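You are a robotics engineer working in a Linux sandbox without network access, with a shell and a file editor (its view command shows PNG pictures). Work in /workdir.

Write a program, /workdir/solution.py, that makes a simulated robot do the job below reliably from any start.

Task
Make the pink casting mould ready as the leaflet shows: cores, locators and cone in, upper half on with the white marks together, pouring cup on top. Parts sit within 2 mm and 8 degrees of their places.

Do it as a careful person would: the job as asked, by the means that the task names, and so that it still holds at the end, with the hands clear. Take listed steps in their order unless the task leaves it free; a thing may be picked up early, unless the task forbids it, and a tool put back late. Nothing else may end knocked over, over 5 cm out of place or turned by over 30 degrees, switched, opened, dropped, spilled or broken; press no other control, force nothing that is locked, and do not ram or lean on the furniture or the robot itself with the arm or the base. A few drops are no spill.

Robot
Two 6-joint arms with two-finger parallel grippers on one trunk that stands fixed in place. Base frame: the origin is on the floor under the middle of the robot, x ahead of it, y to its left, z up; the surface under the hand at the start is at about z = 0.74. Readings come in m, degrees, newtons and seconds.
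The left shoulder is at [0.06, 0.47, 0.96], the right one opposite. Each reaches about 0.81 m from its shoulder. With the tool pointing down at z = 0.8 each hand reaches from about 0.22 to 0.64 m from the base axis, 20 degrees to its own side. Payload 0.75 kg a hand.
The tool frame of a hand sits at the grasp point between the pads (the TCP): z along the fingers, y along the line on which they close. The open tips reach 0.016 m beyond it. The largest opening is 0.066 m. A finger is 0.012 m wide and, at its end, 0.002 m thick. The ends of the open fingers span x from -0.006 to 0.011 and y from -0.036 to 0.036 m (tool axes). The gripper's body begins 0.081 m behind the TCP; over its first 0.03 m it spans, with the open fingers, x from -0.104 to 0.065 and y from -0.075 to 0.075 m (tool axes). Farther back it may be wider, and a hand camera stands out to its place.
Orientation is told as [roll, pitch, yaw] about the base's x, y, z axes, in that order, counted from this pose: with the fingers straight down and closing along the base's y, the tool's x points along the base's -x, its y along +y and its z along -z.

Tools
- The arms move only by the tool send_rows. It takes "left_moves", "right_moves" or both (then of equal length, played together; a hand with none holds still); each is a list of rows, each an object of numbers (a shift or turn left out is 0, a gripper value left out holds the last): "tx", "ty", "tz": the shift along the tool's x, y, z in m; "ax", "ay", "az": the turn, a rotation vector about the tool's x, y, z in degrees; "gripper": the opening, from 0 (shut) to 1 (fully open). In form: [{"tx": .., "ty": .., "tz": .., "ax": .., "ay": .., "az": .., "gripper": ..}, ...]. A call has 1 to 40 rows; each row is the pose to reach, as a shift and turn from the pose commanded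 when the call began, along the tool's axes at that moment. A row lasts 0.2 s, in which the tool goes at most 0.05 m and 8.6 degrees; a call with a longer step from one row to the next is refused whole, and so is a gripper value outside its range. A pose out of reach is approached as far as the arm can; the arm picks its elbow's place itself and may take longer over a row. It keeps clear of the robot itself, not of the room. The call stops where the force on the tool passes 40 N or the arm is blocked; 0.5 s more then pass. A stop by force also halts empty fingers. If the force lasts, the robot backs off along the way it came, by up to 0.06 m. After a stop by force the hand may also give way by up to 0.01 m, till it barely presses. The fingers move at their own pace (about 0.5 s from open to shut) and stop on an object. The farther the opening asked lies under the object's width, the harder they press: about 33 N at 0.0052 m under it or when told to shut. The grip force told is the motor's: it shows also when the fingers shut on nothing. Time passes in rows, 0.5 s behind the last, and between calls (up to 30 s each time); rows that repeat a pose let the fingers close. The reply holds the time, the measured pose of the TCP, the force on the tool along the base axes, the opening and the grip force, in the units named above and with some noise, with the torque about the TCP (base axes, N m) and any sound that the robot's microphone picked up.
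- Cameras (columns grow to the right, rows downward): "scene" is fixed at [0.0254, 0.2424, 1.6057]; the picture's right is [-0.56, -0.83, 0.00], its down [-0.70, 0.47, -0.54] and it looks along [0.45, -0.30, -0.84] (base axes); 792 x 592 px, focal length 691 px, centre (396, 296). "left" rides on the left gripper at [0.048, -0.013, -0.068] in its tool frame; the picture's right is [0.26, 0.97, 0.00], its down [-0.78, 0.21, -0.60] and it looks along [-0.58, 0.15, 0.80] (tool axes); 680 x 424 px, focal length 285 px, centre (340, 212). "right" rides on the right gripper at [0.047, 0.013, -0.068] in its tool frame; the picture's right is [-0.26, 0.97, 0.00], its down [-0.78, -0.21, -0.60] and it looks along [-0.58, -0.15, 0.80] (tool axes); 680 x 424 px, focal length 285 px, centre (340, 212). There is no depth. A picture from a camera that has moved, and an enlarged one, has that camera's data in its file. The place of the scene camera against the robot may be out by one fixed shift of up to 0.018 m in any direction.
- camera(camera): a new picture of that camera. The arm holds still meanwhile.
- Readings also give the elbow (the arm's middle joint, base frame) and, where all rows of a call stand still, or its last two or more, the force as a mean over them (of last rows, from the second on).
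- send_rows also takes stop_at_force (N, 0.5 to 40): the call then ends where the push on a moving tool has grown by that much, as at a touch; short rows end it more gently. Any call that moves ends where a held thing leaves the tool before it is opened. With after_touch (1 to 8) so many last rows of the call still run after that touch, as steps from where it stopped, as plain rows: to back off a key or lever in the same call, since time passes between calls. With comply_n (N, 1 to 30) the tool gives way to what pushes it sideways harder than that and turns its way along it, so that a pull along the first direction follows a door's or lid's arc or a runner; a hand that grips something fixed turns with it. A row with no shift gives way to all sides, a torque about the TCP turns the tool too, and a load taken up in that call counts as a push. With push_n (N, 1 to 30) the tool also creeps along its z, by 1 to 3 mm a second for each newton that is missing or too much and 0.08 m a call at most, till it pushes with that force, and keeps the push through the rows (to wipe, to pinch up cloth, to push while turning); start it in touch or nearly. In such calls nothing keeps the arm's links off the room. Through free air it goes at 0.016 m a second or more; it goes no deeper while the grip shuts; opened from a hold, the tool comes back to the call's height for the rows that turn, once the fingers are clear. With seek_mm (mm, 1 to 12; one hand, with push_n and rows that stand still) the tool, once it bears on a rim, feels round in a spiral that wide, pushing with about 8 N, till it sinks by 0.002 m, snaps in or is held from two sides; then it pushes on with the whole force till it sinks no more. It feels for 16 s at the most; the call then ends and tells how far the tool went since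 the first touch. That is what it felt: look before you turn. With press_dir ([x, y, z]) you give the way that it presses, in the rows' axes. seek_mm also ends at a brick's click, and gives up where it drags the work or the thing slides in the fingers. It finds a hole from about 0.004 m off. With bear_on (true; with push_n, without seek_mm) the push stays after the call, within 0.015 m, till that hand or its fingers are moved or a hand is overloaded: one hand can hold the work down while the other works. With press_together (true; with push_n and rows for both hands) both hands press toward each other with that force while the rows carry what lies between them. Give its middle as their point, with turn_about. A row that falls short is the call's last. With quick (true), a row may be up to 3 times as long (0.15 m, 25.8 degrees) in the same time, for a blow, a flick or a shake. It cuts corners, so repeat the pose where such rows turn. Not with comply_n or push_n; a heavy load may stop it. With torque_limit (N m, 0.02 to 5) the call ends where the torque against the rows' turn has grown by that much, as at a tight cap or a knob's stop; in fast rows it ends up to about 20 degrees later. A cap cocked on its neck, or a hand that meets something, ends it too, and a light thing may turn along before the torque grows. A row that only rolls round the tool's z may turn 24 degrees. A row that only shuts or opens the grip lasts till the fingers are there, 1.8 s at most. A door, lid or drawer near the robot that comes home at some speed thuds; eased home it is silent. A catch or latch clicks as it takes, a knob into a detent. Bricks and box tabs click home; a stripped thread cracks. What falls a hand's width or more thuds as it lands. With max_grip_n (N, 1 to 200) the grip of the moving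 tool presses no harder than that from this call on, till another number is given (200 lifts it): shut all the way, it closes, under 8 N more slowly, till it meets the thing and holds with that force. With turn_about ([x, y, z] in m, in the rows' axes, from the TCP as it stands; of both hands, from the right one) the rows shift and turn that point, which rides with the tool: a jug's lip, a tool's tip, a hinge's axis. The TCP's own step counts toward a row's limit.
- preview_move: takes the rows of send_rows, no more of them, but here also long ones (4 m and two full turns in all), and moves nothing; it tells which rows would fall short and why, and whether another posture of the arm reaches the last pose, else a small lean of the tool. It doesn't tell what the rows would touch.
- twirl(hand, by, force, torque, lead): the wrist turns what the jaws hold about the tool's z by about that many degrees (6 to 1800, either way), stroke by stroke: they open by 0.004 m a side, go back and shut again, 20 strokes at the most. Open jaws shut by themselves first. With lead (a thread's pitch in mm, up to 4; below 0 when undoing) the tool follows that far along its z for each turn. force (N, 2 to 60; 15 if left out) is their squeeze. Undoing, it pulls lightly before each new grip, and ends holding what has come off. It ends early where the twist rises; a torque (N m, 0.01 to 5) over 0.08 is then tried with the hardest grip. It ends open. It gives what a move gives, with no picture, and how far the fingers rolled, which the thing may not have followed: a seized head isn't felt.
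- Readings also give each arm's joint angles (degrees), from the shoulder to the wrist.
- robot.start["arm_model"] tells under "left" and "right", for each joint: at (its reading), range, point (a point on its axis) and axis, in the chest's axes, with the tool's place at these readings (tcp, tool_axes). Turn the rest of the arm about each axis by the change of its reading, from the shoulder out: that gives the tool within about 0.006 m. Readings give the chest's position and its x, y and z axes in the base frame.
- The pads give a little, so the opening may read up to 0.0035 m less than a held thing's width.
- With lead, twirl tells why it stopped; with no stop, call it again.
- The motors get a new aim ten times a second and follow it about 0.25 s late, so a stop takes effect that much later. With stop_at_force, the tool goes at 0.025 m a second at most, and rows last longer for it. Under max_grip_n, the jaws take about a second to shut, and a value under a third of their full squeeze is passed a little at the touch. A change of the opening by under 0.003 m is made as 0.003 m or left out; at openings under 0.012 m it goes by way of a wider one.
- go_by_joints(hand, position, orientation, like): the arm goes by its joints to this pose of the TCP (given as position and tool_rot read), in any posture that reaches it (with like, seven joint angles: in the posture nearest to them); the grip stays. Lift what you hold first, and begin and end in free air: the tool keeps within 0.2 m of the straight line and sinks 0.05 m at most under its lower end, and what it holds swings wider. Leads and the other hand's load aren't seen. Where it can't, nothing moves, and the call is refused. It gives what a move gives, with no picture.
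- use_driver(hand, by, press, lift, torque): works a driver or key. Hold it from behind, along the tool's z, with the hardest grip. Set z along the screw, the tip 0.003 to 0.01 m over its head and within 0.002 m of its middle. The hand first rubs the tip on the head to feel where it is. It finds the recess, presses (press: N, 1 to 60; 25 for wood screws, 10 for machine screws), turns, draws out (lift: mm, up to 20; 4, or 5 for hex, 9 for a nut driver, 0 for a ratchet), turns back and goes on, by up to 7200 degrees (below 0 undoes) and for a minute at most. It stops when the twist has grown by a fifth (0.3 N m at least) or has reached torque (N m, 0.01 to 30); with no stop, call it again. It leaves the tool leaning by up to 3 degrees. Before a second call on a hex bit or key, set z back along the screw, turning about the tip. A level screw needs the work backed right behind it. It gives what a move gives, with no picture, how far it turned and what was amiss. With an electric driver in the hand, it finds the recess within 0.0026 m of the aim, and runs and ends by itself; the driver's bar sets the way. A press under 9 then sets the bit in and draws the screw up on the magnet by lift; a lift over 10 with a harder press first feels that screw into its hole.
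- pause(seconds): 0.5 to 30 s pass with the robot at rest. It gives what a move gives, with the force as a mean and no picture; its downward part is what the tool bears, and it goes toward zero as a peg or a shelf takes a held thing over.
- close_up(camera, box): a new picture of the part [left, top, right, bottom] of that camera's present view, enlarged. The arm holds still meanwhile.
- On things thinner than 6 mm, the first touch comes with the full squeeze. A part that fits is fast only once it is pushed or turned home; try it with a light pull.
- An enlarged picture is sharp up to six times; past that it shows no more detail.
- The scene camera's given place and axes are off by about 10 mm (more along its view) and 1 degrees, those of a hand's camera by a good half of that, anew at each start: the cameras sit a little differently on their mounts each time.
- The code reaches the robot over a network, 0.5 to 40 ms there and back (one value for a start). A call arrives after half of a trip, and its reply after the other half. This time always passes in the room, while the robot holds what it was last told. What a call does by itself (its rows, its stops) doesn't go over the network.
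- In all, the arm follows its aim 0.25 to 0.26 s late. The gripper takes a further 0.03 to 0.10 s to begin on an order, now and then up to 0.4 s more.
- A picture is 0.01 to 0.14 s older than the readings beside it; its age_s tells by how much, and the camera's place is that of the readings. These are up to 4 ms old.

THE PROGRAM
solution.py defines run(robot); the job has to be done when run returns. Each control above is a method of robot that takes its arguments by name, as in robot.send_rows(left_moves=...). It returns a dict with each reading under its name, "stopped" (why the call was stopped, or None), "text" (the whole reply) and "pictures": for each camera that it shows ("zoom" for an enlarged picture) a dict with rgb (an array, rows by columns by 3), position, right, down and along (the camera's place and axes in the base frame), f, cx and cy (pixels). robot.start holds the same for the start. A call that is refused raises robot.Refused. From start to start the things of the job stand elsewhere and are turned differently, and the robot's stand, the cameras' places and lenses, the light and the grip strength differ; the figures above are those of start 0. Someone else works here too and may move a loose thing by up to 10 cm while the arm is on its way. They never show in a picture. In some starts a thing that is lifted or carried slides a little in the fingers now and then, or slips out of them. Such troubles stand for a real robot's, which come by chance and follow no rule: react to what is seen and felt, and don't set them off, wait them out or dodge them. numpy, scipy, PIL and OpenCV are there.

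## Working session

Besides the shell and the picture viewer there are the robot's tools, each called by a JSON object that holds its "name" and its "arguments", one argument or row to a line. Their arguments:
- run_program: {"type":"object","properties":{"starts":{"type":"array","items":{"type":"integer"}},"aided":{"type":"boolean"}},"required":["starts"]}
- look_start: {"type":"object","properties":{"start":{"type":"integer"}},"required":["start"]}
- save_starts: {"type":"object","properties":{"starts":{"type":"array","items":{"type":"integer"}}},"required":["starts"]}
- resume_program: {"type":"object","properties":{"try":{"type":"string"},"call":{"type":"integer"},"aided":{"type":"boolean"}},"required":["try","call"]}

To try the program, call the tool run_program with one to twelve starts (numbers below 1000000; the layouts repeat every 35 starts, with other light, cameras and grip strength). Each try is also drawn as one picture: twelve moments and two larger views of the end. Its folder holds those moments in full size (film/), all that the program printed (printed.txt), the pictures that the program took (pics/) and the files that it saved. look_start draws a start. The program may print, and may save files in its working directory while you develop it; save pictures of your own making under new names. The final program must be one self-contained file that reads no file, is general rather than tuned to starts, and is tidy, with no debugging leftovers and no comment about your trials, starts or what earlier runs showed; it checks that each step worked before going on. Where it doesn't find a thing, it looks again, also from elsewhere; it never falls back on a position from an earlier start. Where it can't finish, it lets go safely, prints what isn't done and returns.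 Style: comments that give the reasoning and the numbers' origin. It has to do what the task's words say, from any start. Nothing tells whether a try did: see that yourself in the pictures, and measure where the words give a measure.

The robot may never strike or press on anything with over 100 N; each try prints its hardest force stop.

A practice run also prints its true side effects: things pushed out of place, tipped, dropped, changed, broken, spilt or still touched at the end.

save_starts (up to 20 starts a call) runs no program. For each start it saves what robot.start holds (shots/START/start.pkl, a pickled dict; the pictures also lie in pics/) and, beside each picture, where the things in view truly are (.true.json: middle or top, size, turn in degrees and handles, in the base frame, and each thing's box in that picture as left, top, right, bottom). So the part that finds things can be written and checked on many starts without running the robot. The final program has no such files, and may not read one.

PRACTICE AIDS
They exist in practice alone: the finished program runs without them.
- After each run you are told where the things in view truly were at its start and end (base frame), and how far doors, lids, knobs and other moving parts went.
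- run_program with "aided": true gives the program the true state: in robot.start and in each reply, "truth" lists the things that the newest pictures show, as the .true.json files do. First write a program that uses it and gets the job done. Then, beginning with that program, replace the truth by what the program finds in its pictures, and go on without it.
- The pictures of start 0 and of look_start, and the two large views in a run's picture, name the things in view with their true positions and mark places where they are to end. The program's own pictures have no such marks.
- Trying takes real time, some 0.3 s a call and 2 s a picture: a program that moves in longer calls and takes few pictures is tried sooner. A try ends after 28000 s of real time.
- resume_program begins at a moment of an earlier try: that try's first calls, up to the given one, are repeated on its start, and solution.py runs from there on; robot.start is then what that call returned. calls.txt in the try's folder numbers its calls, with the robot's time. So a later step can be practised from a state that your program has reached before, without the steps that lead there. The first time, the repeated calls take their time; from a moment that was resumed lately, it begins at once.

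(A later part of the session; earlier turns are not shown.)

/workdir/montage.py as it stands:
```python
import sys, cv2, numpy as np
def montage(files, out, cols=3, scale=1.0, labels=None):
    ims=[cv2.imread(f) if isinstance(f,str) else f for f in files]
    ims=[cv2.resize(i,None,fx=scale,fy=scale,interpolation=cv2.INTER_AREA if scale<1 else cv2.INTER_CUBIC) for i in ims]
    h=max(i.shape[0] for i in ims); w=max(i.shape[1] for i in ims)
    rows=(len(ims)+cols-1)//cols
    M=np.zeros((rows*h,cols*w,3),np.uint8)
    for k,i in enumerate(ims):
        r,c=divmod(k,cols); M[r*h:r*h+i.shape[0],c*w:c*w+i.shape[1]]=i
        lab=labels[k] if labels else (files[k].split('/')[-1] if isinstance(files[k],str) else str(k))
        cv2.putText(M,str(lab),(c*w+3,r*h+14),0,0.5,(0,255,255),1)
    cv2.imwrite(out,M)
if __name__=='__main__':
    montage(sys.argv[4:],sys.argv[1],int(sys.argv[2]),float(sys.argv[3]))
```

```bash
cd /workdir; cat src/c_wparts.py; cat src/d_arm.py
```

```text
# ---------------------------------------------------------------------------
# Recognising a part from close by
# ---------------------------------------------------------------------------

UNSEEN, WOOD, PINK, BRASS, DARK, GREY, WHITE, OTHER = range(8)
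# Log brightness, log red over green and log green over blue of the bench's wood.
USUAL_WOOD = np.array([4.75, 0.18, 0.35])


def colours(view):
    """The colour class of each pixel, taken relative to the wood, which cancels a colour cast."""
    rgb = blurred(view.rgb.astype(np.float32), 0.8)
    red, green, blue = np.moveaxis(np.log(rgb + 6), -1, 0)
    tones = np.dstack([green, red - green, green - blue])
    woody = (abs(tones - USUAL_WOOD) < [0.8, 0.1, 0.15]).all(-1) & (view.free > 0)
    wood = np.median(tones[woody], 0) if woody.mean() > 0.03 else USUAL_WOOD
    light, redder, yellower = np.moveaxis(tones - wood, -1, 0)
    neutral = (abs(redder + 0.13) < 0.13) & (abs(yellower + 0.3) < 0.18)
    classes = {UNSEEN: view.free == 0, PINK: pinkness(rgb) > 0,
               BRASS: (yellower > 0.25) & (redder > -0.12), DARK: light < -1.2 + 0.5 * neutral,
               GREY: neutral & (light < 0), WHITE: neutral,
               WOOD: (abs(redder) < 0.11) & (abs(yellower) < 0.25)}
    return np.select(list(classes.values()), list(classes), OTHER).astype(np.uint8)


def shrunk(mask, pixels):
    return cv2.distanceTransform(mask.astype(np.uint8), cv2.DIST_L2, 5) > pixels


def grown(mask, pixels):
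    return ~shrunk(~mask, pixels)


def opened(mask, pixels):
    """The mask without what is thinner than twice that."""
    return grown(shrunk(mask, pixels), pixels)


class Patch:
    """The patch of brass, steel or black nearest to a point; its area is 0 if there is none."""

    def __init__(self, view, point):
        labels, scale, self.view, self.area = colours(view), view.scale(point), view, 0.0
        pixel, nearest = view.pixels(point), 22 * scale
        near = view.cover(point[None], 44 * scale) > 0
        for family in ([BRASS], [DARK, GREY, WHITE]):
            mask = opened(np.isin(labels, family) & near, 1.2 * scale).astype(np.uint8)
            count, numbers, stats, middles = cv2.connectedComponentsWithStats(mask)
            for number in range(1, count):
                area = stats[number, cv2.CC_STAT_AREA] / scale**2
                distance = length(middles[number] - pixel) - 0.25 * np.sqrt(area) * scale
                if area > 35 and distance < nearest:
                    nearest, self.area, self.mask = distance, area, numbers == number
                    self.ray = view.rays(middles[number])
        if self.area:
            self.shares = np.bincount(labels[self.mask], minlength=8) / self.mask.sum()

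    def kinds(self):
        """What it may be. The limits are wide, as polished sides take on the wood's colour."""
        dark = self.shares[DARK]
        if self.shares[BRASS]:
            return [DROP]
        fitting = {LOCATOR: self.area < 450 and dark > 0.15, ROUND: self.area < 450 and dark < 0.5,
                   CONE: 150 < self.area < 900 and dark < 0.5, CUP: self.area > 600}
        return [kind for kind in fitting if fitting[kind]]

    def share_inside(self, kind, frame):
        corners = carry(frame, kind.solid.corners)
        return self.view.cover(corners, self.view.scale(origin(frame)))[self.mask].mean()


def meeting_point(patches, point):
    """Where the sight lines to the patches meet; along a single line it stays near the point."""
    across = [np.eye(3) - np.outer(patch.ray, patch.ray) for patch in patches]
    pull = sum(part @ (patch.view.eye - point) for part, patch in zip(across, patches))
    return point + np.linalg.solve(sum(across) + 0.01 * np.eye(3), pull)


def guesses(kind, point):
    """Frames for each way in which such a part may stand, lean or lie, with its top at the point."""
    for tip, spin in [*kind.rests, (35, 0)]:
        yaws = np.arange(0, 180 if kind.two_ended and tip == 90 else 360, 22.5)
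        for yaw in yaws if tip % 180 or kind.keyed else [0.0]:
            frame = kind.resting(np.zeros(3), yaw, tip, spin)
            corners = carry(frame, kind.solid.corners)
            top = corners[corners[:, Z] > (0 if kind is DROP else 0.55) * corners[:, Z].max() - 1]
            yield shift_to(point - (top.min(0) + top.max(0)) / 2) @ frame


def recognise(patches, point):
    """The kind, frame and score of the part that explains these patches best."""
    views, point = [patch.view for patch in patches], meeting_point(patches, point)

    def fit(kind, frame, *search):
        frame, score = fit_solid(kind.solid, frame, views, *search)
        score *= np.mean([patch.share_inside(kind, frame) for patch in patches])
        # Leaning on something is rarer than resting, which decides between like outlines.
        return kind, frame, score * (1 if kind.rest_of(frame) is not None else 0.9)

    best = (None, None, 0.0)
    for kind in {kind for patch in patches for kind in patch.kinds()}:
        wide = 5 if kind is CUP else 2.5
        fits = [fit(kind, frame, np.diag([wide, wide, wide, 6, 6, 6]), 2)
                for frame in guesses(kind, point)]
        for _, frame, _ in sorted(fits, key=lambda found: -found[2])[:6]:
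            found = fit(kind, frame, np.diag([1, 1, 1, 5, 5, 5.0]), 6, 0.6)
            best = max(best, found, key=lambda found: found[2])
    return best


def spread_of(sideways, height, tilt, turn=0.0):
    """A freedom for fit_solid along and about the base's axes."""
    sizes = np.array([sideways, sideways, height, tilt, tilt, turn], float)
    return np.diag(sizes)[sizes > 0]


def turned_to_mark(views, frame):
    """The upper half's frame turned so that its x points at the white mark; None if not seen."""
    flat = flat_grid(90, 0.5)
    band = (length(flat) > 72) & (length(flat) < MOULD_RADIUS - 1.5)
    for view in views:
        image, shown = from_above(view, frame @ shift(z=MOULD_THICKNESS), 90, 0.5)
        green = image[..., 1].astype(float)
        if not (band & shown).any():
            continue
        white = band & shown & (pinkness(image) < -0.1) & (green > 1.3 * np.median(green[band & shown]))
        # The mark is a triangle of 100 mm2, that is 400 of these cells.
        if 200 < white.sum() < 700:
            middle = np.median(flat[white], 0)
            near = band & (length(flat - middle) < 12)
            if shown[near].all() and white[near].sum() > 200:
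                return frame @ about(Z, heading(flat[white & near].mean(0)))
    return None


def upper_half_near(views, frame, doubt):
    """The upper half's frame and score, from a guess that may be off by `doubt` mm sideways."""
    offsets = [-doubt, 0, doubt] if doubt > 4 else [0]
    fits = [fit_solid(UPPER.solid, shift(x, y) @ frame, views, spread_of(min(doubt, 4), 1, 0), 3)
            for x, y in zip(*grid(offsets, offsets))]
    frame, _ = max(fits, key=lambda fit: fit[1])
    return fit_solid(UPPER.solid, frame, views, spread_of(1, 1.5, 0.7), 5, 0.6)


# ---------------------------------------------------------------------------
# Calibration. The hands truly lie some millimetres and degrees from where they
# are read, so each sight of the lower half corrects a model of the arm (a Kalman
# filter): a shift of its base, an offset of each joint, and one of the hand.
# ---------------------------------------------------------------------------

TIPS_FROM_TCP = shift(3, 0, 16.5)
ARM_DOUBT = [5, 5, 5, 1, 1.5, 1.5, 3, 3, 1, 1, 1, 1, 1, 5]
MOULD_DOUBT = [300, 300, 90]


class Calibration:
    """The state holds 14 numbers for each arm, then x, y and heading of the lower half."""

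    def __init__(self):
        self.state = np.zeros(31)
        self.doubt = np.diag(np.array(ARM_DOUBT * 2 + MOULD_DOUBT, float)**2)

    @staticmethod
    def terms(side, state):
        own = state[..., :14] if side == "left" else state[..., 14:28]
        offsets = np.concatenate([own[..., 3:8], 0 * own[..., :1]], -1)
        return shift_to(own[..., :3]), offsets, TIPS_FROM_TCP @ nudged(np.eye(4), own[..., 8:])

    def hand(self, side, angles, state=None):
        base, offsets, tips = self.terms(side, self.state if state is None else state)
        return base @ tcp_of(side, angles + offsets) @ tips

    def angles(self, side, hand):
        base, offsets, tips = self.terms(side, self.state)
        return angles_of(side, inverse(base) @ hand @ inverse(tips)) - offsets

    def mould(self, state=None):
        x, y, turn = (self.state if state is None else state)[..., 28:].T
        return shift(x, y, MOULD_TOP) @ about(Z, turn)

    def release_mould(self, frame):
        """The lower half may have moved: start its place afresh from this frame."""
        self.state[28:] = [*origin(frame)[:2], heading(frame[:3, X])]
        self.doubt[28:], self.doubt[:, 28:] = 0, 0
        self.doubt[28:, 28:] = np.diag(np.array(MOULD_DOUBT, float)**2)

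    def learn(self, side, angles, mould, spread):
        """Take in a sight of the lower half; False if it can't have stayed where it was."""
        seen = inverse(self.hand(side, angles)) @ mould
        # The arm is not quite rigid: 0.4 mm and 0.15 degrees are left over in any such model.
        loose = 0.4 + 0.002 * length(origin(seen))
        noise = 0.3 * spread + np.diag([loose**2] * 3 + [0.15**2] * 3)
        state = self.state
        for _ in range(3):
            tried = state + np.vstack([np.zeros(31), 0.01 * np.eye(31)])
            misses = step_between(self.mould(tried), self.hand(side, angles, tried) @ seen)
            slopes = (misses[1:] - misses[0]).T / 0.01
            miss = misses[0] + slopes @ (self.state - state)
            weight = np.linalg.inv(slopes @ self.doubt @ slopes.T + noise)
            gain = self.doubt @ slopes.T @ weight
            state = self.state - gain @ miss
        if miss @ weight @ miss > 45:
            return False
        self.state, self.doubt = state, self.doubt - gain @ slopes @ self.doubt
        self.doubt[:28, :28] += np.diag((0.01 * np.array(ARM_DOUBT * 2))**2)
        return True


# ---------------------------------------------------------------------------
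# Moving an arm
# ---------------------------------------------------------------------------

WIDEST_GAP = 66.0
# A soft joint with friction rests short of its command by a + b * torque + way * (c + d * |torque|)
# degrees, where way is the sign of its last motion. These are typical a, b, c and d, from the
# difference of command and reading; each move refines them.
USUAL_LAG = [[0, 0, 0.15, 0, 0], [-0.4, -0.16, 0.2, 0.14, 0], [0, -0.1, 0.15, 0.08, 0],
             [0, -0.7, 0.15, 0, 0], [0, -0.7, 0.22, 0, 0], [0, 0, 0.22, 0, 0]]
STILL = np.array([0.025, 0.04, 0.05, 0.1, 0.1, 0.2])


class Blocked(Exception):
    """The arm was stopped on its way."""


def usual_mount(side):
    """The hand camera's place in the hand's frame, as the robot's description gives it."""
    sign = 1 if side == "left" else -1
    right, along = unit(np.array([[0.256 * sign, 0.967, 0], [-0.576, 0.153 * sign, 0.803]]))
    down = unit(np.cross(along, right))
    axes = np.stack([np.cross(down, along), down, along], -1)
    return inverse(TIPS_FROM_TCP) @ frame_of([47.3, -12.6 * sign, -68], axes)


class Arm:
    def __init__(self, robot, side, calibration):
        self.robot, self.side, self.calibration = robot, side, calibration
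        self.mount = usual_mount(side)
        self.lag = np.array(USUAL_LAG, float)
        self.lag_doubt = np.tile(np.diag([0.2, 0.05, 0.1, 0.03, 0.2])**2, (6, 1, 1))
        self.way = np.zeros(6)
        self.load = 0.0
        self.read(robot.start)
        self.aim = self.angles

    def read(self, reply):
        turn = Rotation.from_euler("xyz", reply[f"{self.side}_tool_rot"], degrees=True).as_matrix()
        tcp = frame_of(1000 * np.array(reply[f"{self.side}_position"]), turn) @ FINGERS_DOWN
        self.angles = angles_of(self.side, tcp)
        self.gap = 1000 * reply[f"{self.side}_finger_gap"]
        self.reply = reply

    @property
    def hand(self):
        return self.calibration.hand(self.side, self.angles)

    def angles_for(self, hand):
        return self.calibration.angles(self.side, hand)

    def lag_terms(self, angles, way):
        torque = gravity_torques(self.side, angles, self.load)
        one = np.ones_like(torque)
        return np.stack([one, torque, way * one, way * abs(torque), one], -1)

    def forget_ripple(self, steps):
        """The last term is the friction's local ripple, which fades over some degrees of travel."""
        kept = np.exp(-abs(steps).sum(0) / 5 - 0.1)
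        self.lag[:, 4] *= kept
        self.lag_doubt[:, 4] *= kept[:, None]
        self.lag_doubt[:, :, 4] *= kept[:, None]
        self.lag_doubt[:, 4, 4] += (1 - kept**2) * 0.2**2

    def learn_lag(self, moved):
        terms = self.lag_terms(self.angles, self.way)
        misses = self.aim - self.angles - (self.lag * terms).sum(1)
        # A joint that stuck tells something only if it was pulled harder than thought needed.
        telling = (self.way != 0) & ((moved * self.way > 0.05) | (misses * self.way > 0))
        for joint in np.flatnonzero(telling):
            doubt, term = self.lag_doubt[joint], terms[joint]
            gain = doubt @ term / (term @ doubt @ term + 0.1**2)
            self.lag[joint] += gain * misses[joint].clip(-0.8, 0.8)
            doubt -= np.outer(gain, term @ doubt)

    def send(self, aims, gap=None, **options):
        """Command these joint angles one after the other, in rows within the robot's limits."""
        rows = []
        for start, end in zip([self.aim, *aims], aims):
            step = step_between(tcp_of(self.side, start), tcp_of(self.side, end))
            count = int(max(length(step[:3]) / 44, length(step[3:]) / 7.6)) + 1
            rows += list(np.linspace(start, end, count + 1)[1:])
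        # 20 rows turn the tool by less than half a turn, which keeps their rotation vectors unique.
        for first in range(0, len(rows), 20):
            part = np.array(rows[first:first + 20])
            tools = inverse(tcp_of(self.side, self.aim)) @ tcp_of(self.side, part)
            steps = step_between(np.eye(4), tools) / [1000, 1000, 1000, 1, 1, 1]
            moves = [dict(zip(("tx", "ty", "tz", "ax", "ay", "az"), step)) for step in steps.tolist()]
            if gap is not None:
                moves[0]["gripper"] = float(np.clip(gap / WIDEST_GAP, 0, 1))
            self.read(self.robot.send_rows(**{f"{self.side}_moves": moves}, **options))
            self.aim = part[-1]
            if self.reply["stopped"]:
                self.aim = self.angles
                raise Blocked(self.reply["stopped"])

    def follow(self, path, gap=None, free=True, **options):
        """Go along these joint angles, with each command ahead of its joint by the lag.

        A joint that is to stay is commanded to the middle of its friction, where it sticks.
        """
        before = self.angles
        steps = np.diff(np.vstack([before, path]), axis=0)
        ways = np.sign(steps) * (abs(steps).sum(0) > STILL)
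        self.way = ways[-1]
        self.forget_ripple(steps)
        aims = path + (self.lag_terms(path, ways) * self.lag).sum(-1)
        self.send([*aims, aims[-1]], gap, **options)
        if free:
            self.learn_lag(self.angles - before)

    def settle(self, hand, tolerance, tries=5):
        """Correct till the fingertips are within the tolerance sideways and twice that in height."""
        for _ in range(tries):
            miss = step_between(self.hand, hand)
            turned = length(miss[3:]) > 1.5
            if length(miss[:3] * [1, 1, 0.5]) < tolerance and not turned:
                return
            if turned:
                self.follow(self.angles_for(hand)[None])
                continue
            # The three big joints alone make up for a small error of the wrist.
            near = self.calibration.hand(self.side, self.angles + 0.01 * np.eye(6)[:3])
            slopes = (origin(near) - origin(self.hand)).T / 0.01
            step = np.linalg.solve(slopes.T @ slopes + 0.05 * np.eye(3), slopes.T @ miss[:3])
            self.follow((self.angles + np.r_[step, 0, 0, 0])[None])

    def line(self, hand, pace=10.0, gap=None, **options):
        """Go straight to a pose of the hand, by `pace` mm a row."""
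        step = step_between(self.hand, hand)
        count = int(max(length(step[:3]) / pace, length(step[3:]) / 5)) + 1
        shares = np.linspace(0, 1, count + 1)[1:, None]
        self.follow(self.angles_for(nudged(self.hand, shares * step)), gap, **options)

    def grip(self, gap, **options):
        self.send([self.aim], gap, **options)

    def picture(self, point=None, size=None):
        """A view with the fingers masked; with a point, enlarged to `size` mm around it."""
        place = self.hand @ self.mount
        if point is None:
            picture = self.robot.camera(camera=self.side)["pictures"][self.side]
        else:
            whole = View(self.robot.start["pictures"][self.side], place)
            frame = np.array(whole.free.shape[::-1], float)
            half = frame / 2 * np.clip(size * whole.scale(point) / frame[1], 1 / 6, 1)
            middle = np.clip(whole.pixels(point), half, frame - half)
            box = np.r_[middle - half, middle + half].clip(0, np.tile(frame, 2))
            picture = self.robot.close_up(camera=self.side, box=box.tolist())["pictures"]["zoom"]
        view = View(picture, place)
        for side in (-1, 1):
            corners = carry(self.hand, finger(side, self.gap, 75).reshape(-1, 3))
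            view.hide(corners, 0.8 * view.scale(origin(self.hand)))
        return view

    def find_mount(self):
        """Find the open fingertips in the hand's own picture, which tells where the camera sits.

        Gives how well their silhouettes fit, and that mount.
        """
        view = self.picture(origin(self.hand), 80)
        view.place, view.free[:] = usual_mount(self.side), 1
        tips = Assembly([Solid(finger(side, self.gap, 16), 0.8) for side in (-1, 1)])
        bright = view.rgb.max(-1).clip(55, 100).astype(float)

        def likeness(frame):
            shares = []
            for side in (-1, 1):
                whole, tip = (carry(frame, finger(side, self.gap, back).reshape(-1, 3))
                              for back in (75, 1))
                near = view.cover(tip, 5 * view.scale(origin(frame))) > 0
                shares.append(correlation(bright[near], 1.0 - view.cover(whole)[near]))
            return np.mean(shares)

        frames = [fit_solid(tips, shift(x, y, z), [view], np.eye(6)[:3] * 3, 2)[0]
                  for x, y, z in zip(*grid([-8, 0, 8], [-8, 0, 8], [-8, 0, 8]))]
        fits = [fit_solid(tips, frame, [view], np.diag([1, 1, 1, 0.4, 0.4, 0.4]), 5, 0.6)
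                for frame in sorted(frames, key=likeness)[-6:]]
        frame, _ = max(fits, key=lambda fit: fit[1] + likeness(fit[0]))
        return likeness(frame), inverse(frame) @ view.place
```

```bash
cd /workdir; cat src/e_space.py; cat src/f_plan.py
```

```text
# ---------------------------------------------------------------------------
# The bench, mapped from above in cells of 2 mm
# ---------------------------------------------------------------------------

MAP_CORNER = np.array([0.0, -800.0])
MAP_POINTS = np.dstack([*np.meshgrid(np.arange(0, 1000, 2.0), np.arange(-800, 800, 2.0)),
                        np.zeros((800, 500))])
BOARD_CORNERS = np.array([[-120, -335, 0], [120, -335, 0], [120, 335, 0], [-120, 335, 0.0]])
# The wooden ring for the cup, in the board's frame.
CUP_RING = np.array([70, 280, 14]) + 21 * level(np.arange(0, 360, 20.0))
CLOTH_TOP, LEAFLET_TOP = 800.0, 1000.0


def cells_of(points):
    return ((np.asarray(points)[..., :2] - MAP_CORNER) / 2).round().astype(np.int32)


def cells_near(point, radius):
    return length((MAP_POINTS - point)[..., :2]) < radius


def mapped(view, image, height):
    """The picture laid out on the map at this height; zero beyond 50 degrees from plumb."""
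    pixels = view.pixels(MAP_POINTS + [0, 0, height]).astype(np.float32)
    laid = cv2.remap(image, pixels, None, cv2.INTER_NEAREST)
    laid[~cells_near(view.eye, 1.2 * (view.eye[Z] - height))] = 0
    return laid


def small(mask, area):
    """The patches of a map's mask that are under so many square millimetres."""
    _, numbers, stats, _ = cv2.connectedComponentsWithStats(mask.astype(np.uint8))
    return mask & (4 * stats[:, cv2.CC_STAT_AREA] < area)[numbers]


class HeightMap:
    """How high things stand."""

    def __init__(self, heights):
        self.heights = np.array(heights, np.float32)

    def add(self, corners, margin=0.0):
        """Raise the ground under the hull of these points to the highest of them."""
        mask = np.zeros(self.heights.shape, np.uint8)
        hull = cv2.convexHull(cells_of(corners))
        cv2.fillConvexPoly(mask, hull, 1)
        if margin >= 2:
            cv2.polylines(mask, [hull], True, 1, int(margin))
        np.maximum(self.heights, np.float32(corners[:, Z].max()), out=self.heights, where=mask > 0)

    def at(self, points):
        cells = cells_of(points).clip(0, [499, 799])
        return self.heights[cells[..., 1], cells[..., 0]]

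    def clearance(self, hands, points):
        """For each pose of the hand, how far its lowest point stays above what is under it."""
        placed = carry(hands, points)
        return (placed[..., Z] - self.at(placed)).min(-1)


def find_board(views):
    """The board's frame: where its outline best fits the edges that lie in wood."""
    edges, counts = np.zeros((2, 800, 500), np.float32)
    for view in views:
        wood = shrunk(mapped(view, colours(view), BOARD_TOP) == WOOD, 2.5)
        shades = np.log(mapped(view, blurred(view.rgb, 0.8), BOARD_TOP).astype(np.float32) + 20)
        along_y, along_x = ((slope**2).sum(-1) for slope in np.gradient(shades, axis=(0, 1)))
        edges += wood * (along_x - along_y) / (blurred(along_x + along_y, 2.5) + 0.03**2)
        counts += wood
    matches = []
    for turn in np.arange(-8, 8.1, 0.5):
        corners = (carry(about(Z, turn), BOARD_CORNERS)[:, :2] / 2 + [90, 180]).round().astype(int)
        template = np.zeros((361, 181), np.float32)
        for side, (start, end) in enumerate(zip(corners, np.roll(corners, -1, 0))):
            cv2.line(template, start.tolist(), end.tolist(), 1 if side % 2 else -1)
        scores = cv2.matchTemplate(edges / (counts + 1), template, cv2.TM_CCORR)
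        _, score, _, (column, row) = cv2.minMaxLoc(scores)
        matches.append((score, *MAP_POINTS[row + 180, column + 90, :2], turn))
    _, x, y, turn = max(matches)
    return shift(x, y, BOARD_TOP) @ about(Z, turn)


class Bench:
    """What the wide pictures have shown: bare wood, things in the way, and likely parts."""

    def __init__(self):
        self.board = None
        self.wood, self.bare = np.zeros((2, 800, 500), bool)
        self.cloth_votes, self.part_votes = np.zeros((2, 800, 500), np.float32)
        self.upper_half_at = None
        # Till it is mapped, all is taken to be as high as the cup, with the leaflet at the back.
        self.fixed = self.with_robot(np.where(MAP_POINTS[..., X] > 690, LEAFLET_TOP, CLOTH_TOP))

    @staticmethod
    def with_robot(heights):
        """The plate that carries the arms ends at x = 185 and z = 815; the arms shun it too."""
        return np.where(MAP_POINTS[..., X] < 200, np.maximum(heights, 830), heights)

    def take_in(self, views, mould):
        """Update the map from these views, in which the known parts are masked."""
        odd, pink, seen = np.zeros((3, 800, 500), np.float32)
        for view in views:
            labels = colours(view)
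            on_table = mapped(view, labels, 746)
            self.wood |= on_table == WOOD
            self.cloth_votes += 2.0 * np.isin(on_table, (BRASS, OTHER)) - (on_table != UNSEEN)
            # For a part that lies on it, the lower half with its white mark is just more ground.
            on_mould = view.cover(carry(mould @ shift(z=-MOULD_THICKNESS), HALF_CORNERS), 1) > 0
            mark = np.vstack([WHITE_MARK, WHITE_MARK + [12, 0, -MOULD_THICKNESS]])
            on_mark = view.cover(carry(mould, mark), 2 * view.scale(origin(mould))) > 0
            labels[on_mould & (labels == PINK) | on_mark & (labels != UNSEEN)] = WOOD
            laid = mapped(view, labels, 762)
            # Paper and cloth are pale and large; a cone's top is 700 mm2 and the cup 3000 at most.
            pale = small(np.isin(laid, (WHITE, PINK, BRASS)), 1500) & (laid != PINK)
            patches = small(opened(pale | np.isin(laid, (DARK, GREY, OTHER)), 1.25), 5000)
            shown = shrunk(laid != UNSEEN, 3.5)
            odd += patches & shown
            pink += (laid == PINK) & shown
            seen += shown
        self.note_halves(mould, pink / (seen + 0.5))
        self.bare = self.wood & ~small(self.wood, 50000)
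        if self.board is None:
            self.board = find_board(views)
        self.fixed = self.with_robot(self.standing())
        amid_wood = ((blurred(self.bare.astype(np.float32), 15) - 0.35) / 0.35).clip(0, 1)
        self.part_votes = blurred(odd, 1.5) / (blurred(seen, 1.5) + 1) * amid_wood

    def note_halves(self, mould, pink):
        """Find the upper half roughly. What is under the halves counts as wood."""
        disc = cv2.resize(DISC_PICTURE, (101, 101), interpolation=cv2.INTER_AREA)
        _, share, _, (column, row) = cv2.minMaxLoc(cv2.filter2D(pink, -1, disc / disc.sum()))
        self.upper_half_at = MAP_POINTS[row, column] + [0, 0, MOULD_TOP] if share > 0.35 else None
        for middle in (origin(mould), self.upper_half_at):
            if middle is not None:
                self.wood |= cells_near(middle, MOULD_RADIUS + 6)

    def standing(self):
        """Heights of the board and of all that is wider than the cup and never showed wood."""
        x = MAP_POINTS[..., X]
        things = grown(shrunk(~self.bare, 18), 20) & ~self.bare & (x > x[self.bare].min() + 15)
        tall = (blurred(self.cloth_votes, 8) <= 0) & (x > origin(self.board)[X] + 125)
        ground = HeightMap(np.select([grown(things & tall, 2), things], [LEAFLET_TOP, CLOTH_TOP],
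                                     TABLE_TOP))
        ground.add(carry(self.board, BOARD_CORNERS), 2)
        ground.add(carry(self.board, CUP_RING), 3)
        return ground.heights

    def likely_parts(self, least):
        """Points with at least these votes for a part, the best first."""
        votes, points = self.part_votes.copy(), []
        while votes.max() > least and len(points) < 30:
            points.append(MAP_POINTS[np.unravel_index(votes.argmax(), votes.shape)] + [0, 0, 762])
            votes[cells_near(points[-1], 17)] = 0
        return points

    def dismiss(self, point, radius):
        self.part_votes[cells_near(point, radius)] = 0

    def free_spots(self, ground):
        """Points to set a part down on: flat, bare for 34 mm around, and well apart."""
        spots = []
        for height in (BOARD_TOP, TABLE_TOP):
            room = shrunk(self.bare & (ground.heights == height), 17)
            for point in MAP_POINTS[::5, ::5][room[::5, ::5]] + [0, 0, height]:
                near = abs(point[Y]) < 330 and point[X] < 600
                if near and all(length(point - spot) > 65 for spot in spots):
                    spots.append(point)
        return np.array(spots).reshape(-1, 3)


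# ---------------------------------------------------------------------------
# Keeping the hand clear
# ---------------------------------------------------------------------------

DOWN = np.array([0, 0, -1.0])


def hand_points(gap):
    """Points on the fingers, the camera and the gripper's body, in the hand's frame."""
    points = []
    for side in (-1, 1):
        for back in (1e-3, 5, 10, 16, 24, 34, 46, 60, 78):
            ring = finger(side, gap, back)[0]
            points += [ring, (ring + np.roll(ring, 1, 0)) / 2]
    # The robot's description gives the body's extent; the camera is a 36 mm cube at its place.
    points.append(np.stack(grid(np.linspace(-45, 62, 6), np.linspace(-75, 75, 9), [-97]), -1))
    points.append(np.stack(grid([30, 45, 60], np.linspace(-32, 32, 5), [-78]), -1))
    points.append(np.stack(grid([-107, -85, -65], [-30, -10, 10, 30], [-110, -135]), -1))
    return np.concatenate(points)


def strain(angles, slack=0.0):
    """A cost that grows as a posture nears a joint's limit; infinite within `slack` of it."""
    room = np.minimum(angles - LOWEST_ANGLES, HIGHEST_ANGLES - angles)
    cost = (((15 - room).clip(0) / 15)**2).sum(-1)
    return np.where((room > slack).all(-1), cost, np.inf)


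def travel(arm, hand, ground, gap=None, held=None, margin=18.0):
    """Go to a pose by the joints, which avoids the wrist's singularity, lifted where needed."""
    goal = arm.angles_for(hand)
    points = np.concatenate([hand_points(arm.gap), hand_points(arm.gap if gap is None else gap)])
    if held is not None:
        points = np.concatenate([points, held])
    points = np.concatenate([points + offset for offset in np.r_[np.eye(3), -np.eye(3)] * [5, 5, 0]])
    step = step_between(arm.hand, hand)
    count = int(max(length(step[:3]) / 8, abs(goal - arm.angles).max() / 2)) + 2
    hands = arm.calibration.hand(arm.side, np.linspace(arm.angles, goal, count))
    room = ground.clearance(hands, points)
    lifts = (np.minimum(margin, np.linspace(room[0], room[-1], count)) - room).clip(0)
    # A ramp of 8 mm a step on both sides of each lift keeps the way smooth.
    apart = abs(np.arange(count) - np.arange(count)[:, None])
    lifts = (lifts - 8 * (apart - 1).clip(0)).max(1).clip(0)
    path = arm.angles_for(shift(z=lifts) @ hands)
    pace = 3 if held is None else 2
    kept = np.r_[np.arange(0 if lifts[0] > 2 else 1, count - 1)[::pace], count - 1]
    arm.follow(np.vstack([path[kept], goal]) if lifts[-1] > 0 else path[kept], gap)


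def viewpoints(arm, target, distance, ground):
    """Poses that show the target just ahead of the fingertips: hands, sight lines and costs."""
    yaws, pitches = grid(np.arange(0, 360, 15.0), np.arange(-30, 61, 10.0))
    hands = hand_frame(np.zeros(3), yaws, pitches)
    sights = hands[:, :3, :3] @ unit([8, 0, 0] - origin(arm.mount))
    hands = shift_to(target - distance * sights - hands[:, :3, :3] @ origin(arm.mount)) @ hands
    angles = arm.angles_for(hands)
    costs = strain(angles) + abs(angles - arm.angles).max(1) / 200
    room = np.min([ground.clearance(shift(x, y) @ hands, hand_points(WIDEST_GAP))
                   for x, y in ((8, 0), (-8, 0), (0, 8), (0, -8))], 0)
    return hands, sights, np.where(room > 12, costs, np.inf)


# ---------------------------------------------------------------------------
# Planning. A part goes from one pose to another if one arm can hold it in the
# same way at both. Where it can't go straight to its seat (it lies on its side,
# or only the other arm reaches the seat), it is set down and taken anew.
# ---------------------------------------------------------------------------

REGRASP_COST = 6.0


class Holds:
    """The ways to hold a kind of part: hand frames in the part's frame."""

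    def __init__(self, kind):
        yaws, pitches = grid(np.arange(0, 360, 10.0), np.arange(-180, 180, 5.0))
        hands = hand_frame([0, 0, kind.grip_height], yaws, pitches)
        self.costs = np.where((kind is UPPER) & (abs(pitches) > 40), np.inf, 0.0)
        # Holds of a round part that differ only in yaw are the same hold.
        self.groups = np.arange(len(hands)) if kind.keyed else np.arange(len(hands)) % 72
        self.on_tip = np.zeros(len(hands), bool)
        if kind is DROP:
            # Its facets lie flat on the pads at 10 and 30 degrees; beyond, a pad meets the tip.
            askew = abs(wrapped(2 * yaws)) / 2
            self.on_tip = askew > 30
            self.costs = np.select([self.on_tip, askew % 20 == 0], [2.0, 0.4], askew / 100)
            # Taken by its two ends it can be rolled to a side on which it is easier to take.
            sides, rolls = grid([-90.0, 90.0], np.arange(0, 360, 10.0))
            ends = shift(-1.5, 0, 11) @ about(Z, rolls) @ about(X, sides)
            hands = np.concatenate([hands, ends])
            self.costs = np.r_[self.costs, np.zeros(len(ends))]
            self.on_tip = np.r_[self.on_tip, np.zeros(len(ends), bool)]
            self.groups = np.arange(len(hands))
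        gripped = kind.solid.corners[kind.solid.corners[:, Z] > 30 * (kind is UPPER) - 1]
        across = carry(inverse(hands), gripped)[..., Y]
        self.widths = np.ptp(across, axis=1)
        # The tips reach 2.5 mm past the part's axis, so that the pads bear on it, not their ends.
        self.hands = hands @ shift(0, (across.max(1) + across.min(1)) / 2, 2.5)


HOLDS = {kind: Holds(kind) for kind in LEAFLET_ORDER}


def opening_for(width):
    return np.minimum(width + 11, WIDEST_GAP)


def pose_costs(arm, hands, gap, ground):
    """How awkward these poses of the hand are; infinite where out of reach or too near a thing."""
    tilts = 180 - lean(hands)
    costs = strain(arm.angles_for(hands)) + (tilts / 35)**2
    good = np.flatnonzero(np.isfinite(costs))
    costs[good] += strain(arm.angles_for(shift(z=35) @ hands[good])) / 4
    points = hand_points(gap)
    tips = points[:, Z] > -20
    for chunk in np.array_split(good, len(good) // 2000 + 1):
        placed = carry(hands[chunk], points)
        room = placed[..., Z] - ground.at(placed)
        body = room[:, ~tips].min(1, initial=99)
        blocked = (room[:, tips].min(1, initial=99) < 0) | (body < 6)
        costs[chunk] += np.where(blocked, np.inf, ((22 - body).clip(0) / 10)**2)
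    return costs


def hold_costs(arm, kind, frames, ground):
    """The cost of each hold at each of these poses of the part."""
    holds = HOLDS[kind]
    up = frames[:, Z, :3]
    usable = ((up @ holds.hands[:, :3, Z].T < -np.cos(np.radians(51)))
              & (abs(up @ holds.hands[:, :3, Y].T) < np.sin(np.radians(6))) & np.isfinite(holds.costs))
    # A pad can take a drop core's tip only if that points well up from the table.
    usable &= ~holds.on_tip | (up[:, [X]] < -0.3) | (abs(up[:, [Z]]) > 0.9)
    which, how = np.nonzero(usable)
    costs = np.full(usable.shape, np.inf, np.float32)
    gaps = 4 * np.ceil(opening_for(holds.widths[how]) / 4)
    for gap in np.unique(gaps):
        some = gaps == gap
        hands = frames[which[some]] @ holds.hands[how[some]]
        costs[which[some], how[some]] = pose_costs(arm, hands, gap, ground) + holds.costs[how[some]]
    return costs


def by_group(kind, costs):
    return costs if kind.keyed else costs.reshape(len(costs), -1, 72).min(1)


def variants(kind, frame):
    """The frames that describe the same pose; a round part is spun so that its y is level."""
    if not kind.keyed:
        frame = frame @ about(Z, heading(-frame[Z, :3]))
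    return np.array([frame, kind.flipped(frame)] if kind.two_ended else [frame])


def plan_transfer(arms, kind, frame, seats, spots, ground):
    """The first step of the cheapest way to one of the seats, or None.

    Gives the arm, the hand's pose, the grip's width, the part's frame as it is meant to be held,
    the poses at which to put it (the seats first) and the cost that is left from each.
    """
    starts = variants(kind, frame)
    takes = [hold_costs(arm, kind, starts, ground) for arm in arms]
    targets, left = np.array(seats), np.zeros(len(seats))
    puts = [by_group(kind, hold_costs(arm, kind, targets, ground)) for arm in arms]

    def onward():
        return [(put + left[:, None]).min(0) for put in puts]

    def totals():
        return np.array([take + rest[HOLDS[kind].groups] for take, rest in zip(takes, onward())])

    for rests in ([(0, 0)], [rest for rest in kind.rests if rest[0] == 90 and abs(rest[1]) < 70]):
        if totals().min() < REGRASP_COST * (1 if rests == [(0, 0)] else 2.5) or not len(spots):
            break
        yaws = np.arange(0, 360, 30.0) if kind.keyed or rests != [(0, 0)] else [0.0]
        spot, yaw, rest = grid(np.arange(len(spots)), yaws, np.arange(len(rests)))
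        if not len(rest):
            break
        stages = kind.resting(spots[spot], yaw, *np.array(rests)[rest].T)
        puts = [np.vstack([put, by_group(kind, hold_costs(arm, kind, stages, ground))])
                for arm, put in zip(arms, puts)]
        targets, left = np.concatenate([targets, stages]), np.r_[left, np.full(len(stages), np.inf)]
        for _ in range(3):
            via = np.min([(put + rest).min(1) for put, rest in zip(puts, onward())], 0)
            left = np.minimum(left, via + REGRASP_COST)
    costs = totals()
    if not np.isfinite(costs.min()):
        return None
    arm, start, hold = np.unravel_index(costs.argmin(), costs.shape)
    hand = starts[start] @ HOLDS[kind].hands[hold]
    return arms[arm], hand, HOLDS[kind].widths[hold], starts[start], targets, left


def plan_put(arm, kind, held, targets, left, ground):
    """The best target for the part as it truly sits in the hand: its number and pose, or None."""
    spins = about(Z, np.zeros(1) if kind.keyed else np.arange(0, 360, 5.0))
    which, spin = grid(np.flatnonzero(np.isfinite(left)), np.arange(len(spins)))
    frames = targets[which] @ spins[spin]
    hands = frames @ inverse(held)
    usable = (lean(hands) > 125) & (abs(hands[:, Z, Y]) < np.sin(np.radians(12)))
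    which, frames, hands = which[usable], frames[usable], hands[usable]
    costs = pose_costs(arm, hands, opening_for(arm.gap), ground) + left[which]
    costs += abs(arm.angles_for(hands) - arm.angles).max(1, initial=0) / 400
    if not np.isfinite(costs).any():
        return None
    return which[costs.argmin()], frames[costs.argmin()]
```

```bash
cd /workdir; cat exp/rec.py; cat exp/e7.py; cat dev.py; cat t2.py
```

```text
import pickle, time
np.set_printoptions(precision=2,suppress=True,linewidth=200)
REC=[]; TRUTH={}
def keep(view,name,arm=None,**k):
    cv2.imwrite(f'x_{name}.jpg',view.rgb[...,::-1],[cv2.IMWRITE_JPEG_QUALITY,97,cv2.IMWRITE_JPEG_SAMPLING_FACTOR,cv2.IMWRITE_JPEG_SAMPLING_FACTOR_444])
    REC.append(dict(name=name,f=view.focal,cx=view.middle[0]+.5,cy=view.middle[1]+.5,place=view.place,hand=arm and arm.hand,gap=arm and arm.gap,side=arm and arm.side,angles=arm and arm.angles,truth=LAST.get('truth'),**k))
LAST={}; MOVES=[]
class Spy:
    def __init__(s,r): s.r=r; s.start=r.start; s.Refused=r.Refused; s.n=0
    def __getattr__(s,n):
        f=getattr(s.r,n)
        def g(**k):
            r=f(**k); s.n+=1
            extra=[l for l in r.get('text','').split('\n') if n in('send_rows','go_by_joints') and not l.startswith(('clock','left_','right_','chest'))]
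            if extra and ' '.join(extra)[:25] not in LAST: print('TEXT',s.n,extra); LAST[' '.join(extra)[:25]]=1
            if 'truth' in r and r.get('pictures'): LAST['truth']=r['truth']
            return r
        return g
def dump(**k): pickle.dump(dict(rec=REC,moves=MOVES,**k),open('rec.pkl','wb'))
_follow=Arm.follow
def follow(s,path,*a,**k):
    b=s.angles; _follow(s,path,*a,**k); MOVES.append(dict(side=s.side,before=b,goal=path[-1],aim=s.aim,got=s.angles,way=s.way,load=s.load,force=s.reply[s.side+'_wrist_force']))
Arm.follow=follow
KN={'drop core':DROP,'round core':ROUND,'domed locator':LOCATOR,'spreader cone':CONE,'upper mould half':UPPER,'pouring cup':CUP}
def sync(arm):
    r=arm.reply; arm.read(arm.robot.go_by_joints(hand=arm.side,position=r[arm.side+'_position'],orientation=r[arm.side+'_tool_rot'],like=r[arm.side+'_joint angles']))
def park(arm,ground): travel(arm,hand_frame([380,SHOULDERS[arm.side][Y]*.95,1000],0.,0.),ground,66)
def run(robot):
    robot=Spy(robot); cal=Calibration(); arms={s:Arm(robot,s,cal) for s in('left','right')}
    things={}
    def note():
        for t in LAST['truth']:
            if t['name'] in KN or 'mould' in t['name']: things[(t['name'],tuple(t['centre']))]=t
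    LAST['truth']=robot.start['truth']; note()
    B=np.array([t for t in things.values() if t['name'] in('mould board','lower mould half')][-1]['centre'])*1000
    placed=[]
    def make_ground(skip=None):
        g=HeightMap(); g.add(np.array([[B[0]+a,B[1]+b,752] for a in(-120,120) for b in(-335,335)]),2)
        g.add(np.array([[B[0]+230,-350,1000],[B[0]+230,50,1000],[999,50,1000],[999,-350,1000.]]))
        g.add(B*[1,1,0]+[70,280,766]+level(np.arange(0,360,30.))*20,3)
        g.add(np.array([[200,B[1]+360,800],[700,B[1]+360,800],[700,700,800],[200,700,800.]]))
        if cal.state[28]: g.add(origin(cal.mould())+level(np.arange(0,360,10.))*90,0)
        for t in things.values():
            if t is skip or t['name'] not in KN: continue
            k=KN[t['name']]; c=np.array(t['centre'])*1000
            g.add(np.r_[c[:2],t['foot_top_z'][1]*1000]+level(np.arange(0,360,20.))*(k.radius if t['tilt']<5 else k.radius+5),3)
        for k,f in placed: g.add(carry(cal.mould()@f,k.solid.corners),3)
        return g
    ground=make_ground()
    for a in arms.values(): sync(a); a.find_mount()
    park(arms['left'],ground)
    def sight(a,v,span=35):
        f=None
        if cal.state[28]: f=track_engraving(v,cal.mould(),(2,1.5,.8,.6)) if span==0 else None
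        if cal.state[28] and f is None: f=track_engraving(v,match_engraving(v,cal.mould(),35,(-8,-4,0,4,8)))
        if f is None: f=find_lower_half(v)
        if f is None: print('mould not seen'); return None
        if not cal.state[28]: cal.release_mould(f[0])
        if not cal.learn(a.side,a.angles,*f): print('mould moved',step_between(cal.mould(),f[0])); cal.release_mould(f[0]); cal.learn(a.side,a.angles,*f)
        return f[0]
    for side in('right','left'):
        a=arms[side]; seen=[]
        for d in (280,200,260,200,170):
            h,s,c=viewpoints(a,origin(cal.mould()) if cal.state[28] else B,d,ground); q=a.angles_for(h)
            c=c+(angle_between(s,[0,0,-1])/45)**4
            for q0 in seen: c=c+3*np.exp(-(length(q-q0)/70)**2)
            j=np.argmin(c); seen.append(q[j]); travel(a,h[j],ground,66); sight(a,a.picture()); note()
        park(a,ground)
    off=origin(cal.mould())-np.array([t for t in things.values() if t['name']=='lower mould half'][0]['centre'])*1000-[0,0,10]
    cur=None; n=0
    def show(name,v,a,kind,f):
        keep(v,name,a,kind=kind.name,frame=f)
    def in_hand(a,kind,held,name,wide=1.):
        f=a.hand@held; v=a.picture(carry(f,kind.middle[None])[0],40); ax=a.hand[:3,:3]; z=np.zeros(3)
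        fr=[np.r_[ax[:,0]*1.5,z],np.r_[ax[:,2]*1.5,z],np.r_[ax[:,1]*.4,z],np.r_[z,ax[:,1]*5],np.r_[z,np.cross(ax[:,1],f[:3,2])*1.5]]+[np.r_[z,f[:3,2]*8]]*kind.keyed
        f2,sc=fit_solid(kind.solid,f,[v],np.array(fr)*wide,6,.6); show(name,v,a,kind,f2); h2=inverse(a.hand)@f2
        print('   in hand %s %.2f'%(name,sc),step_between(held@shift_to(kind.middle),h2@shift_to(kind.middle)),'gap',a.gap); return h2
    for kind in (CONE,DROP,ROUND,LOCATOR):
        free=list(kind.seats)
        for key,t in list(things.items()):
            if KN.get(t['name']) is not kind or t['tilt']>5: continue
            n+=1; ground=make_ground(t); c=np.array(t['centre'])*1000+off
            f=shift(c[0],c[1],t['foot_top_z'][0]*1000)
            plan=plan_transfer(list(arms.values()),kind,f@about(Z,t['yaw']+90.),[cal.mould()@s for s in free],np.zeros((0,3)),ground)
            if plan is None: print(n,kind.name,'no direct plan'); continue
            a=plan[0]
            if cur not in(None,a): park(cur,ground)
            cur=a; g2=make_ground()
            h,s,cst=viewpoints(a,c,150,g2); j=np.argmin(cst+((angle_between(s,[0,0,-1])-25)/25)**2+abs(a.angles_for(h)-a.angles_for(plan[1])).max(1)/60); travel(a,h[j],g2,66); v=a.picture(c,60)
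            f,sc=max([fit_solid(kind.solid,f@about(Z,y),[v],np.diag([3,3,.5,0,0,8.])[[0,1,2]+[5]*kind.keyed],5,.55) for y in (np.arange(0,360,30.) if kind.keyed else [0.])],key=lambda x:x[1])
            show(f'{n}a',v,a,kind,f); print(n,kind.name,'seen %.2f'%sc,origin(f)-c,'yaw',round(heading(f[:3,0])-t['yaw']) if kind.keyed else '')
            if sc<.3: continue
            plan=plan_transfer([a],kind,f,[cal.mould()@s for s in free],np.zeros((0,3)),ground)
            if plan is None: continue
            a,hand,width,f,targets,left=plan
            travel(a,shift(z=25)@hand,g2,opening_for(width)); a.line(hand,7); e=step_between(hand,a.hand); a.settle(hand,1.2,2)
            print('   grasp',a.side,'tilt %.0f'%(180-lean(hand)),'camdown' if hand[2,0]<0 else 'camup',e[:3],step_between(hand,a.hand)[:3])
            held=inverse(a.hand)@f; a.grip(0,max_grip_n=GRIP); del things[key]
            a.line(shift(z=30)@a.hand,8); held=in_hand(a,kind,held,f'{n}b')
            put=plan_put(a,kind,held,targets,left,ground)
            if put is None: print('no put'); a.line(hand); a.grip(30); a.line(shift(z=30)@hand); continue
            i,goal=put; rel=inverse(cal.mould())@goal
            travel(a,shift(z=kind.depth+14)@goal@inverse(held),ground,held=carry(held,kind.solid.corners))
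            def look(tag):
                nonlocal held
                held=in_hand(a,kind,held,f'{n}{tag}',.4); v=a.picture(); v.hide(carry(a.hand@held,kind.solid.corners),2)
                before=a.hand; m=sight(a,v,0); keep(v,f'{n}{tag}w',a,mould=m)
                if m is None: return cal.mould()@rel
                return a.hand@inverse(before)@m@rel
            goal=look('c'); hand=goal@inverse(held)
            a.line(shift(z=kind.depth+2)@hand,4); e=step_between(hand,a.hand); k0=robot.n; a.settle(shift(z=kind.depth+2)@hand,.5,4)
            print('   above',e,'->',step_between(hand,a.hand)[:3],robot.n-k0,'tries')
            a.line(shift(z=1)@hand,2.5,free=False); print('   down',step_between(hand,a.hand),a.reply[a.side+'_wrist_force'])
            goal=look('d'); print('   RESULT',kind.name,step_between(goal,a.hand@held))
            a.grip(opening_for(width)); a.line(shift(z=30)@a.hand,8)
            v=a.picture(carry(goal,kind.middle[None])[0],45); show(f'{n}e',v,a,kind,goal)
            tt=min([u for u in LAST['truth'] if u['name']==t['name']] or [t],key=lambda u:length(np.array(u['centre'])*1000+off-origin(goal)))
            print('   TRUTH',np.array(tt['centre'])*1000+off-carry(goal,kind.middle[None])[0],tt['tilt'])
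            placed.append((kind,free.pop(i)))
    dump(); print(robot.n,'calls')
GRIP=12
from core import *
import pickle, glob, time, os
from montage import montage
np.set_printoptions(precision=2,suppress=True,linewidth=200)
def draw(im,view,solid,frame,col=(0,255,0)):
    pts,sp=solid.outline(carry(inverse(frame),view.eye[None])[0])
    for p,s in zip(pts,sp):
        a,b=view.pixels(carry(frame,np.array([p-s*.3,p+s*.3])))
        if max(abs(a).max(),abs(b).max())<5000: cv2.line(im,tuple((a*16).astype(int)),tuple((b*16).astype(int)),col,1,cv2.LINE_AA,4)
    return im
def bgr(view,g=1): return (255*(view.rgb[...,::-1]/255.)**g).astype(np.uint8).copy()
def given_place(p):
    U,_,V=np.linalg.svd(np.array([p['right'],p['down'],p['along']]).T); return frame_of(np.array(p['position'])*1000,U@V)
def load(run):
    D=pickle.load(open(f'/workdir/runs/{run}/rec.pkl','rb'))
    for r in D['rec']: r['file']=f"/workdir/runs/{run}/x_{r['name']}.jpg"; r['run']=run
    return D
def view_of(r):
    v=View(dict(r,rgb=cv2.imread(r['file'])[...,::-1].copy()),r['place'])
    if r.get('hand') is not None:
        for s in(-1,1): v.hide(carry(r['hand'],finger(s,r['gap'],75).reshape(-1,3)),.8*v.scale(origin(r['hand'])))
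    return v
RUNS=[os.path.basename(d) for d in sorted(glob.glob('/workdir/runs/009_*')+glob.glob('/workdir/runs/010_*'))]
def pairs(name=None):
    out=[]
    for run in RUNS:
        R=[r for r in load(run)['rec'] if 'thing' in r]
        for a,b in zip(R[::2],R[1::2]):
            if 'tilt' in a['thing'] and a['thing']['name'] in ([name] if name else ('drop core','round core','domed locator','spreader cone','upper mould half','pouring cup')): out.append((a,b))
    return out
def crop(im,w=300,h=300): H,W=im.shape[:2]; return im[H//2-h//2:H//2+h//2,W//2-w//2:W//2+w//2]
def final_views(run,first='sm'):
    D=load(run); cal=Calibration(); cal.state=D['cal']; out=[]
    for r in D['rec']:
        if r['name'][0] in first:
            r['hand']=cal.hand(r['side'],r['angles']); r['place']=r['hand']@D['mounts'][r['side']]
            v=view_of(r); v.rec=r; out.append(v)
    return D,cal,out
from dev import *
ims=[]
for run in RUNS:
    D,cal,V=final_views(run,'sm'); t=time.time(); B=Bench(); B.take_in(V,cal.mould()); dt=time.time()-t
    off=origin(cal.mould())-np.array([t for t in D['things'] if t['name']=='lower mould half'][0]['centre'])*1000
    T=[t for t in D['things'] if t['name'] not in('mould board','lower mould half','folded work t-shirt')]
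    P=np.array([t['centre'] for t in T])*1000+off; out=[]; done=[]
    for p in B.likely_parts(.25):
        d=length((P-p)[:,:2]); j=d.argmin(); n=T[j]['name']; R={'pouring cup':54,'spreader cone':22}.get(n,14)
        c=cells_of(p); m=B.part_votes[c[1],c[0]]
        if d[j]<R and j in done: continue
        done.append(j) if d[j]<R else 0; out.append('%s%.2f'%(n[:2] if d[j]<R else '??',m))
    U=[t for t in T if t['name'][0]=='u'][0]; u=np.array(U['centre'])*1000+off
    Vs=[view_of(r) for r in D['rec'] if r.get('thing',{}).get('name')=='upper mould half'][:2]
    f,sc=upper_half_near(Vs,shift_to(B.upper_half_at-[0,0,20]),6); g=turned_to_mark(Vs,f)
    print(run,'%.1fs'%dt,origin(B.board),heading(B.board[:3,0]),'upper',(B.upper_half_at-u)[:2],origin(f)-u,'%.2f lean %.1f'%(sc,lean(f)),g is not None and round(wrapped(heading(g[:3,0])-U['yaw']),1),' '.join(out))
    G=HeightMap(B.fixed); im=cv2.applyColorMap((np.log(G.heights-735)*45).clip(0,255).astype(np.uint8),cv2.COLORMAP_JET); im[B.part_votes>.25]=255
    for p in B.free_spots(G): cv2.circle(im,cells_of(p).tolist(),2,(0,0,0),-1)
    ims.append(im[130:670,80:400][::-1])
montage(ims,'v/m.png',5,1,RUNS)
```

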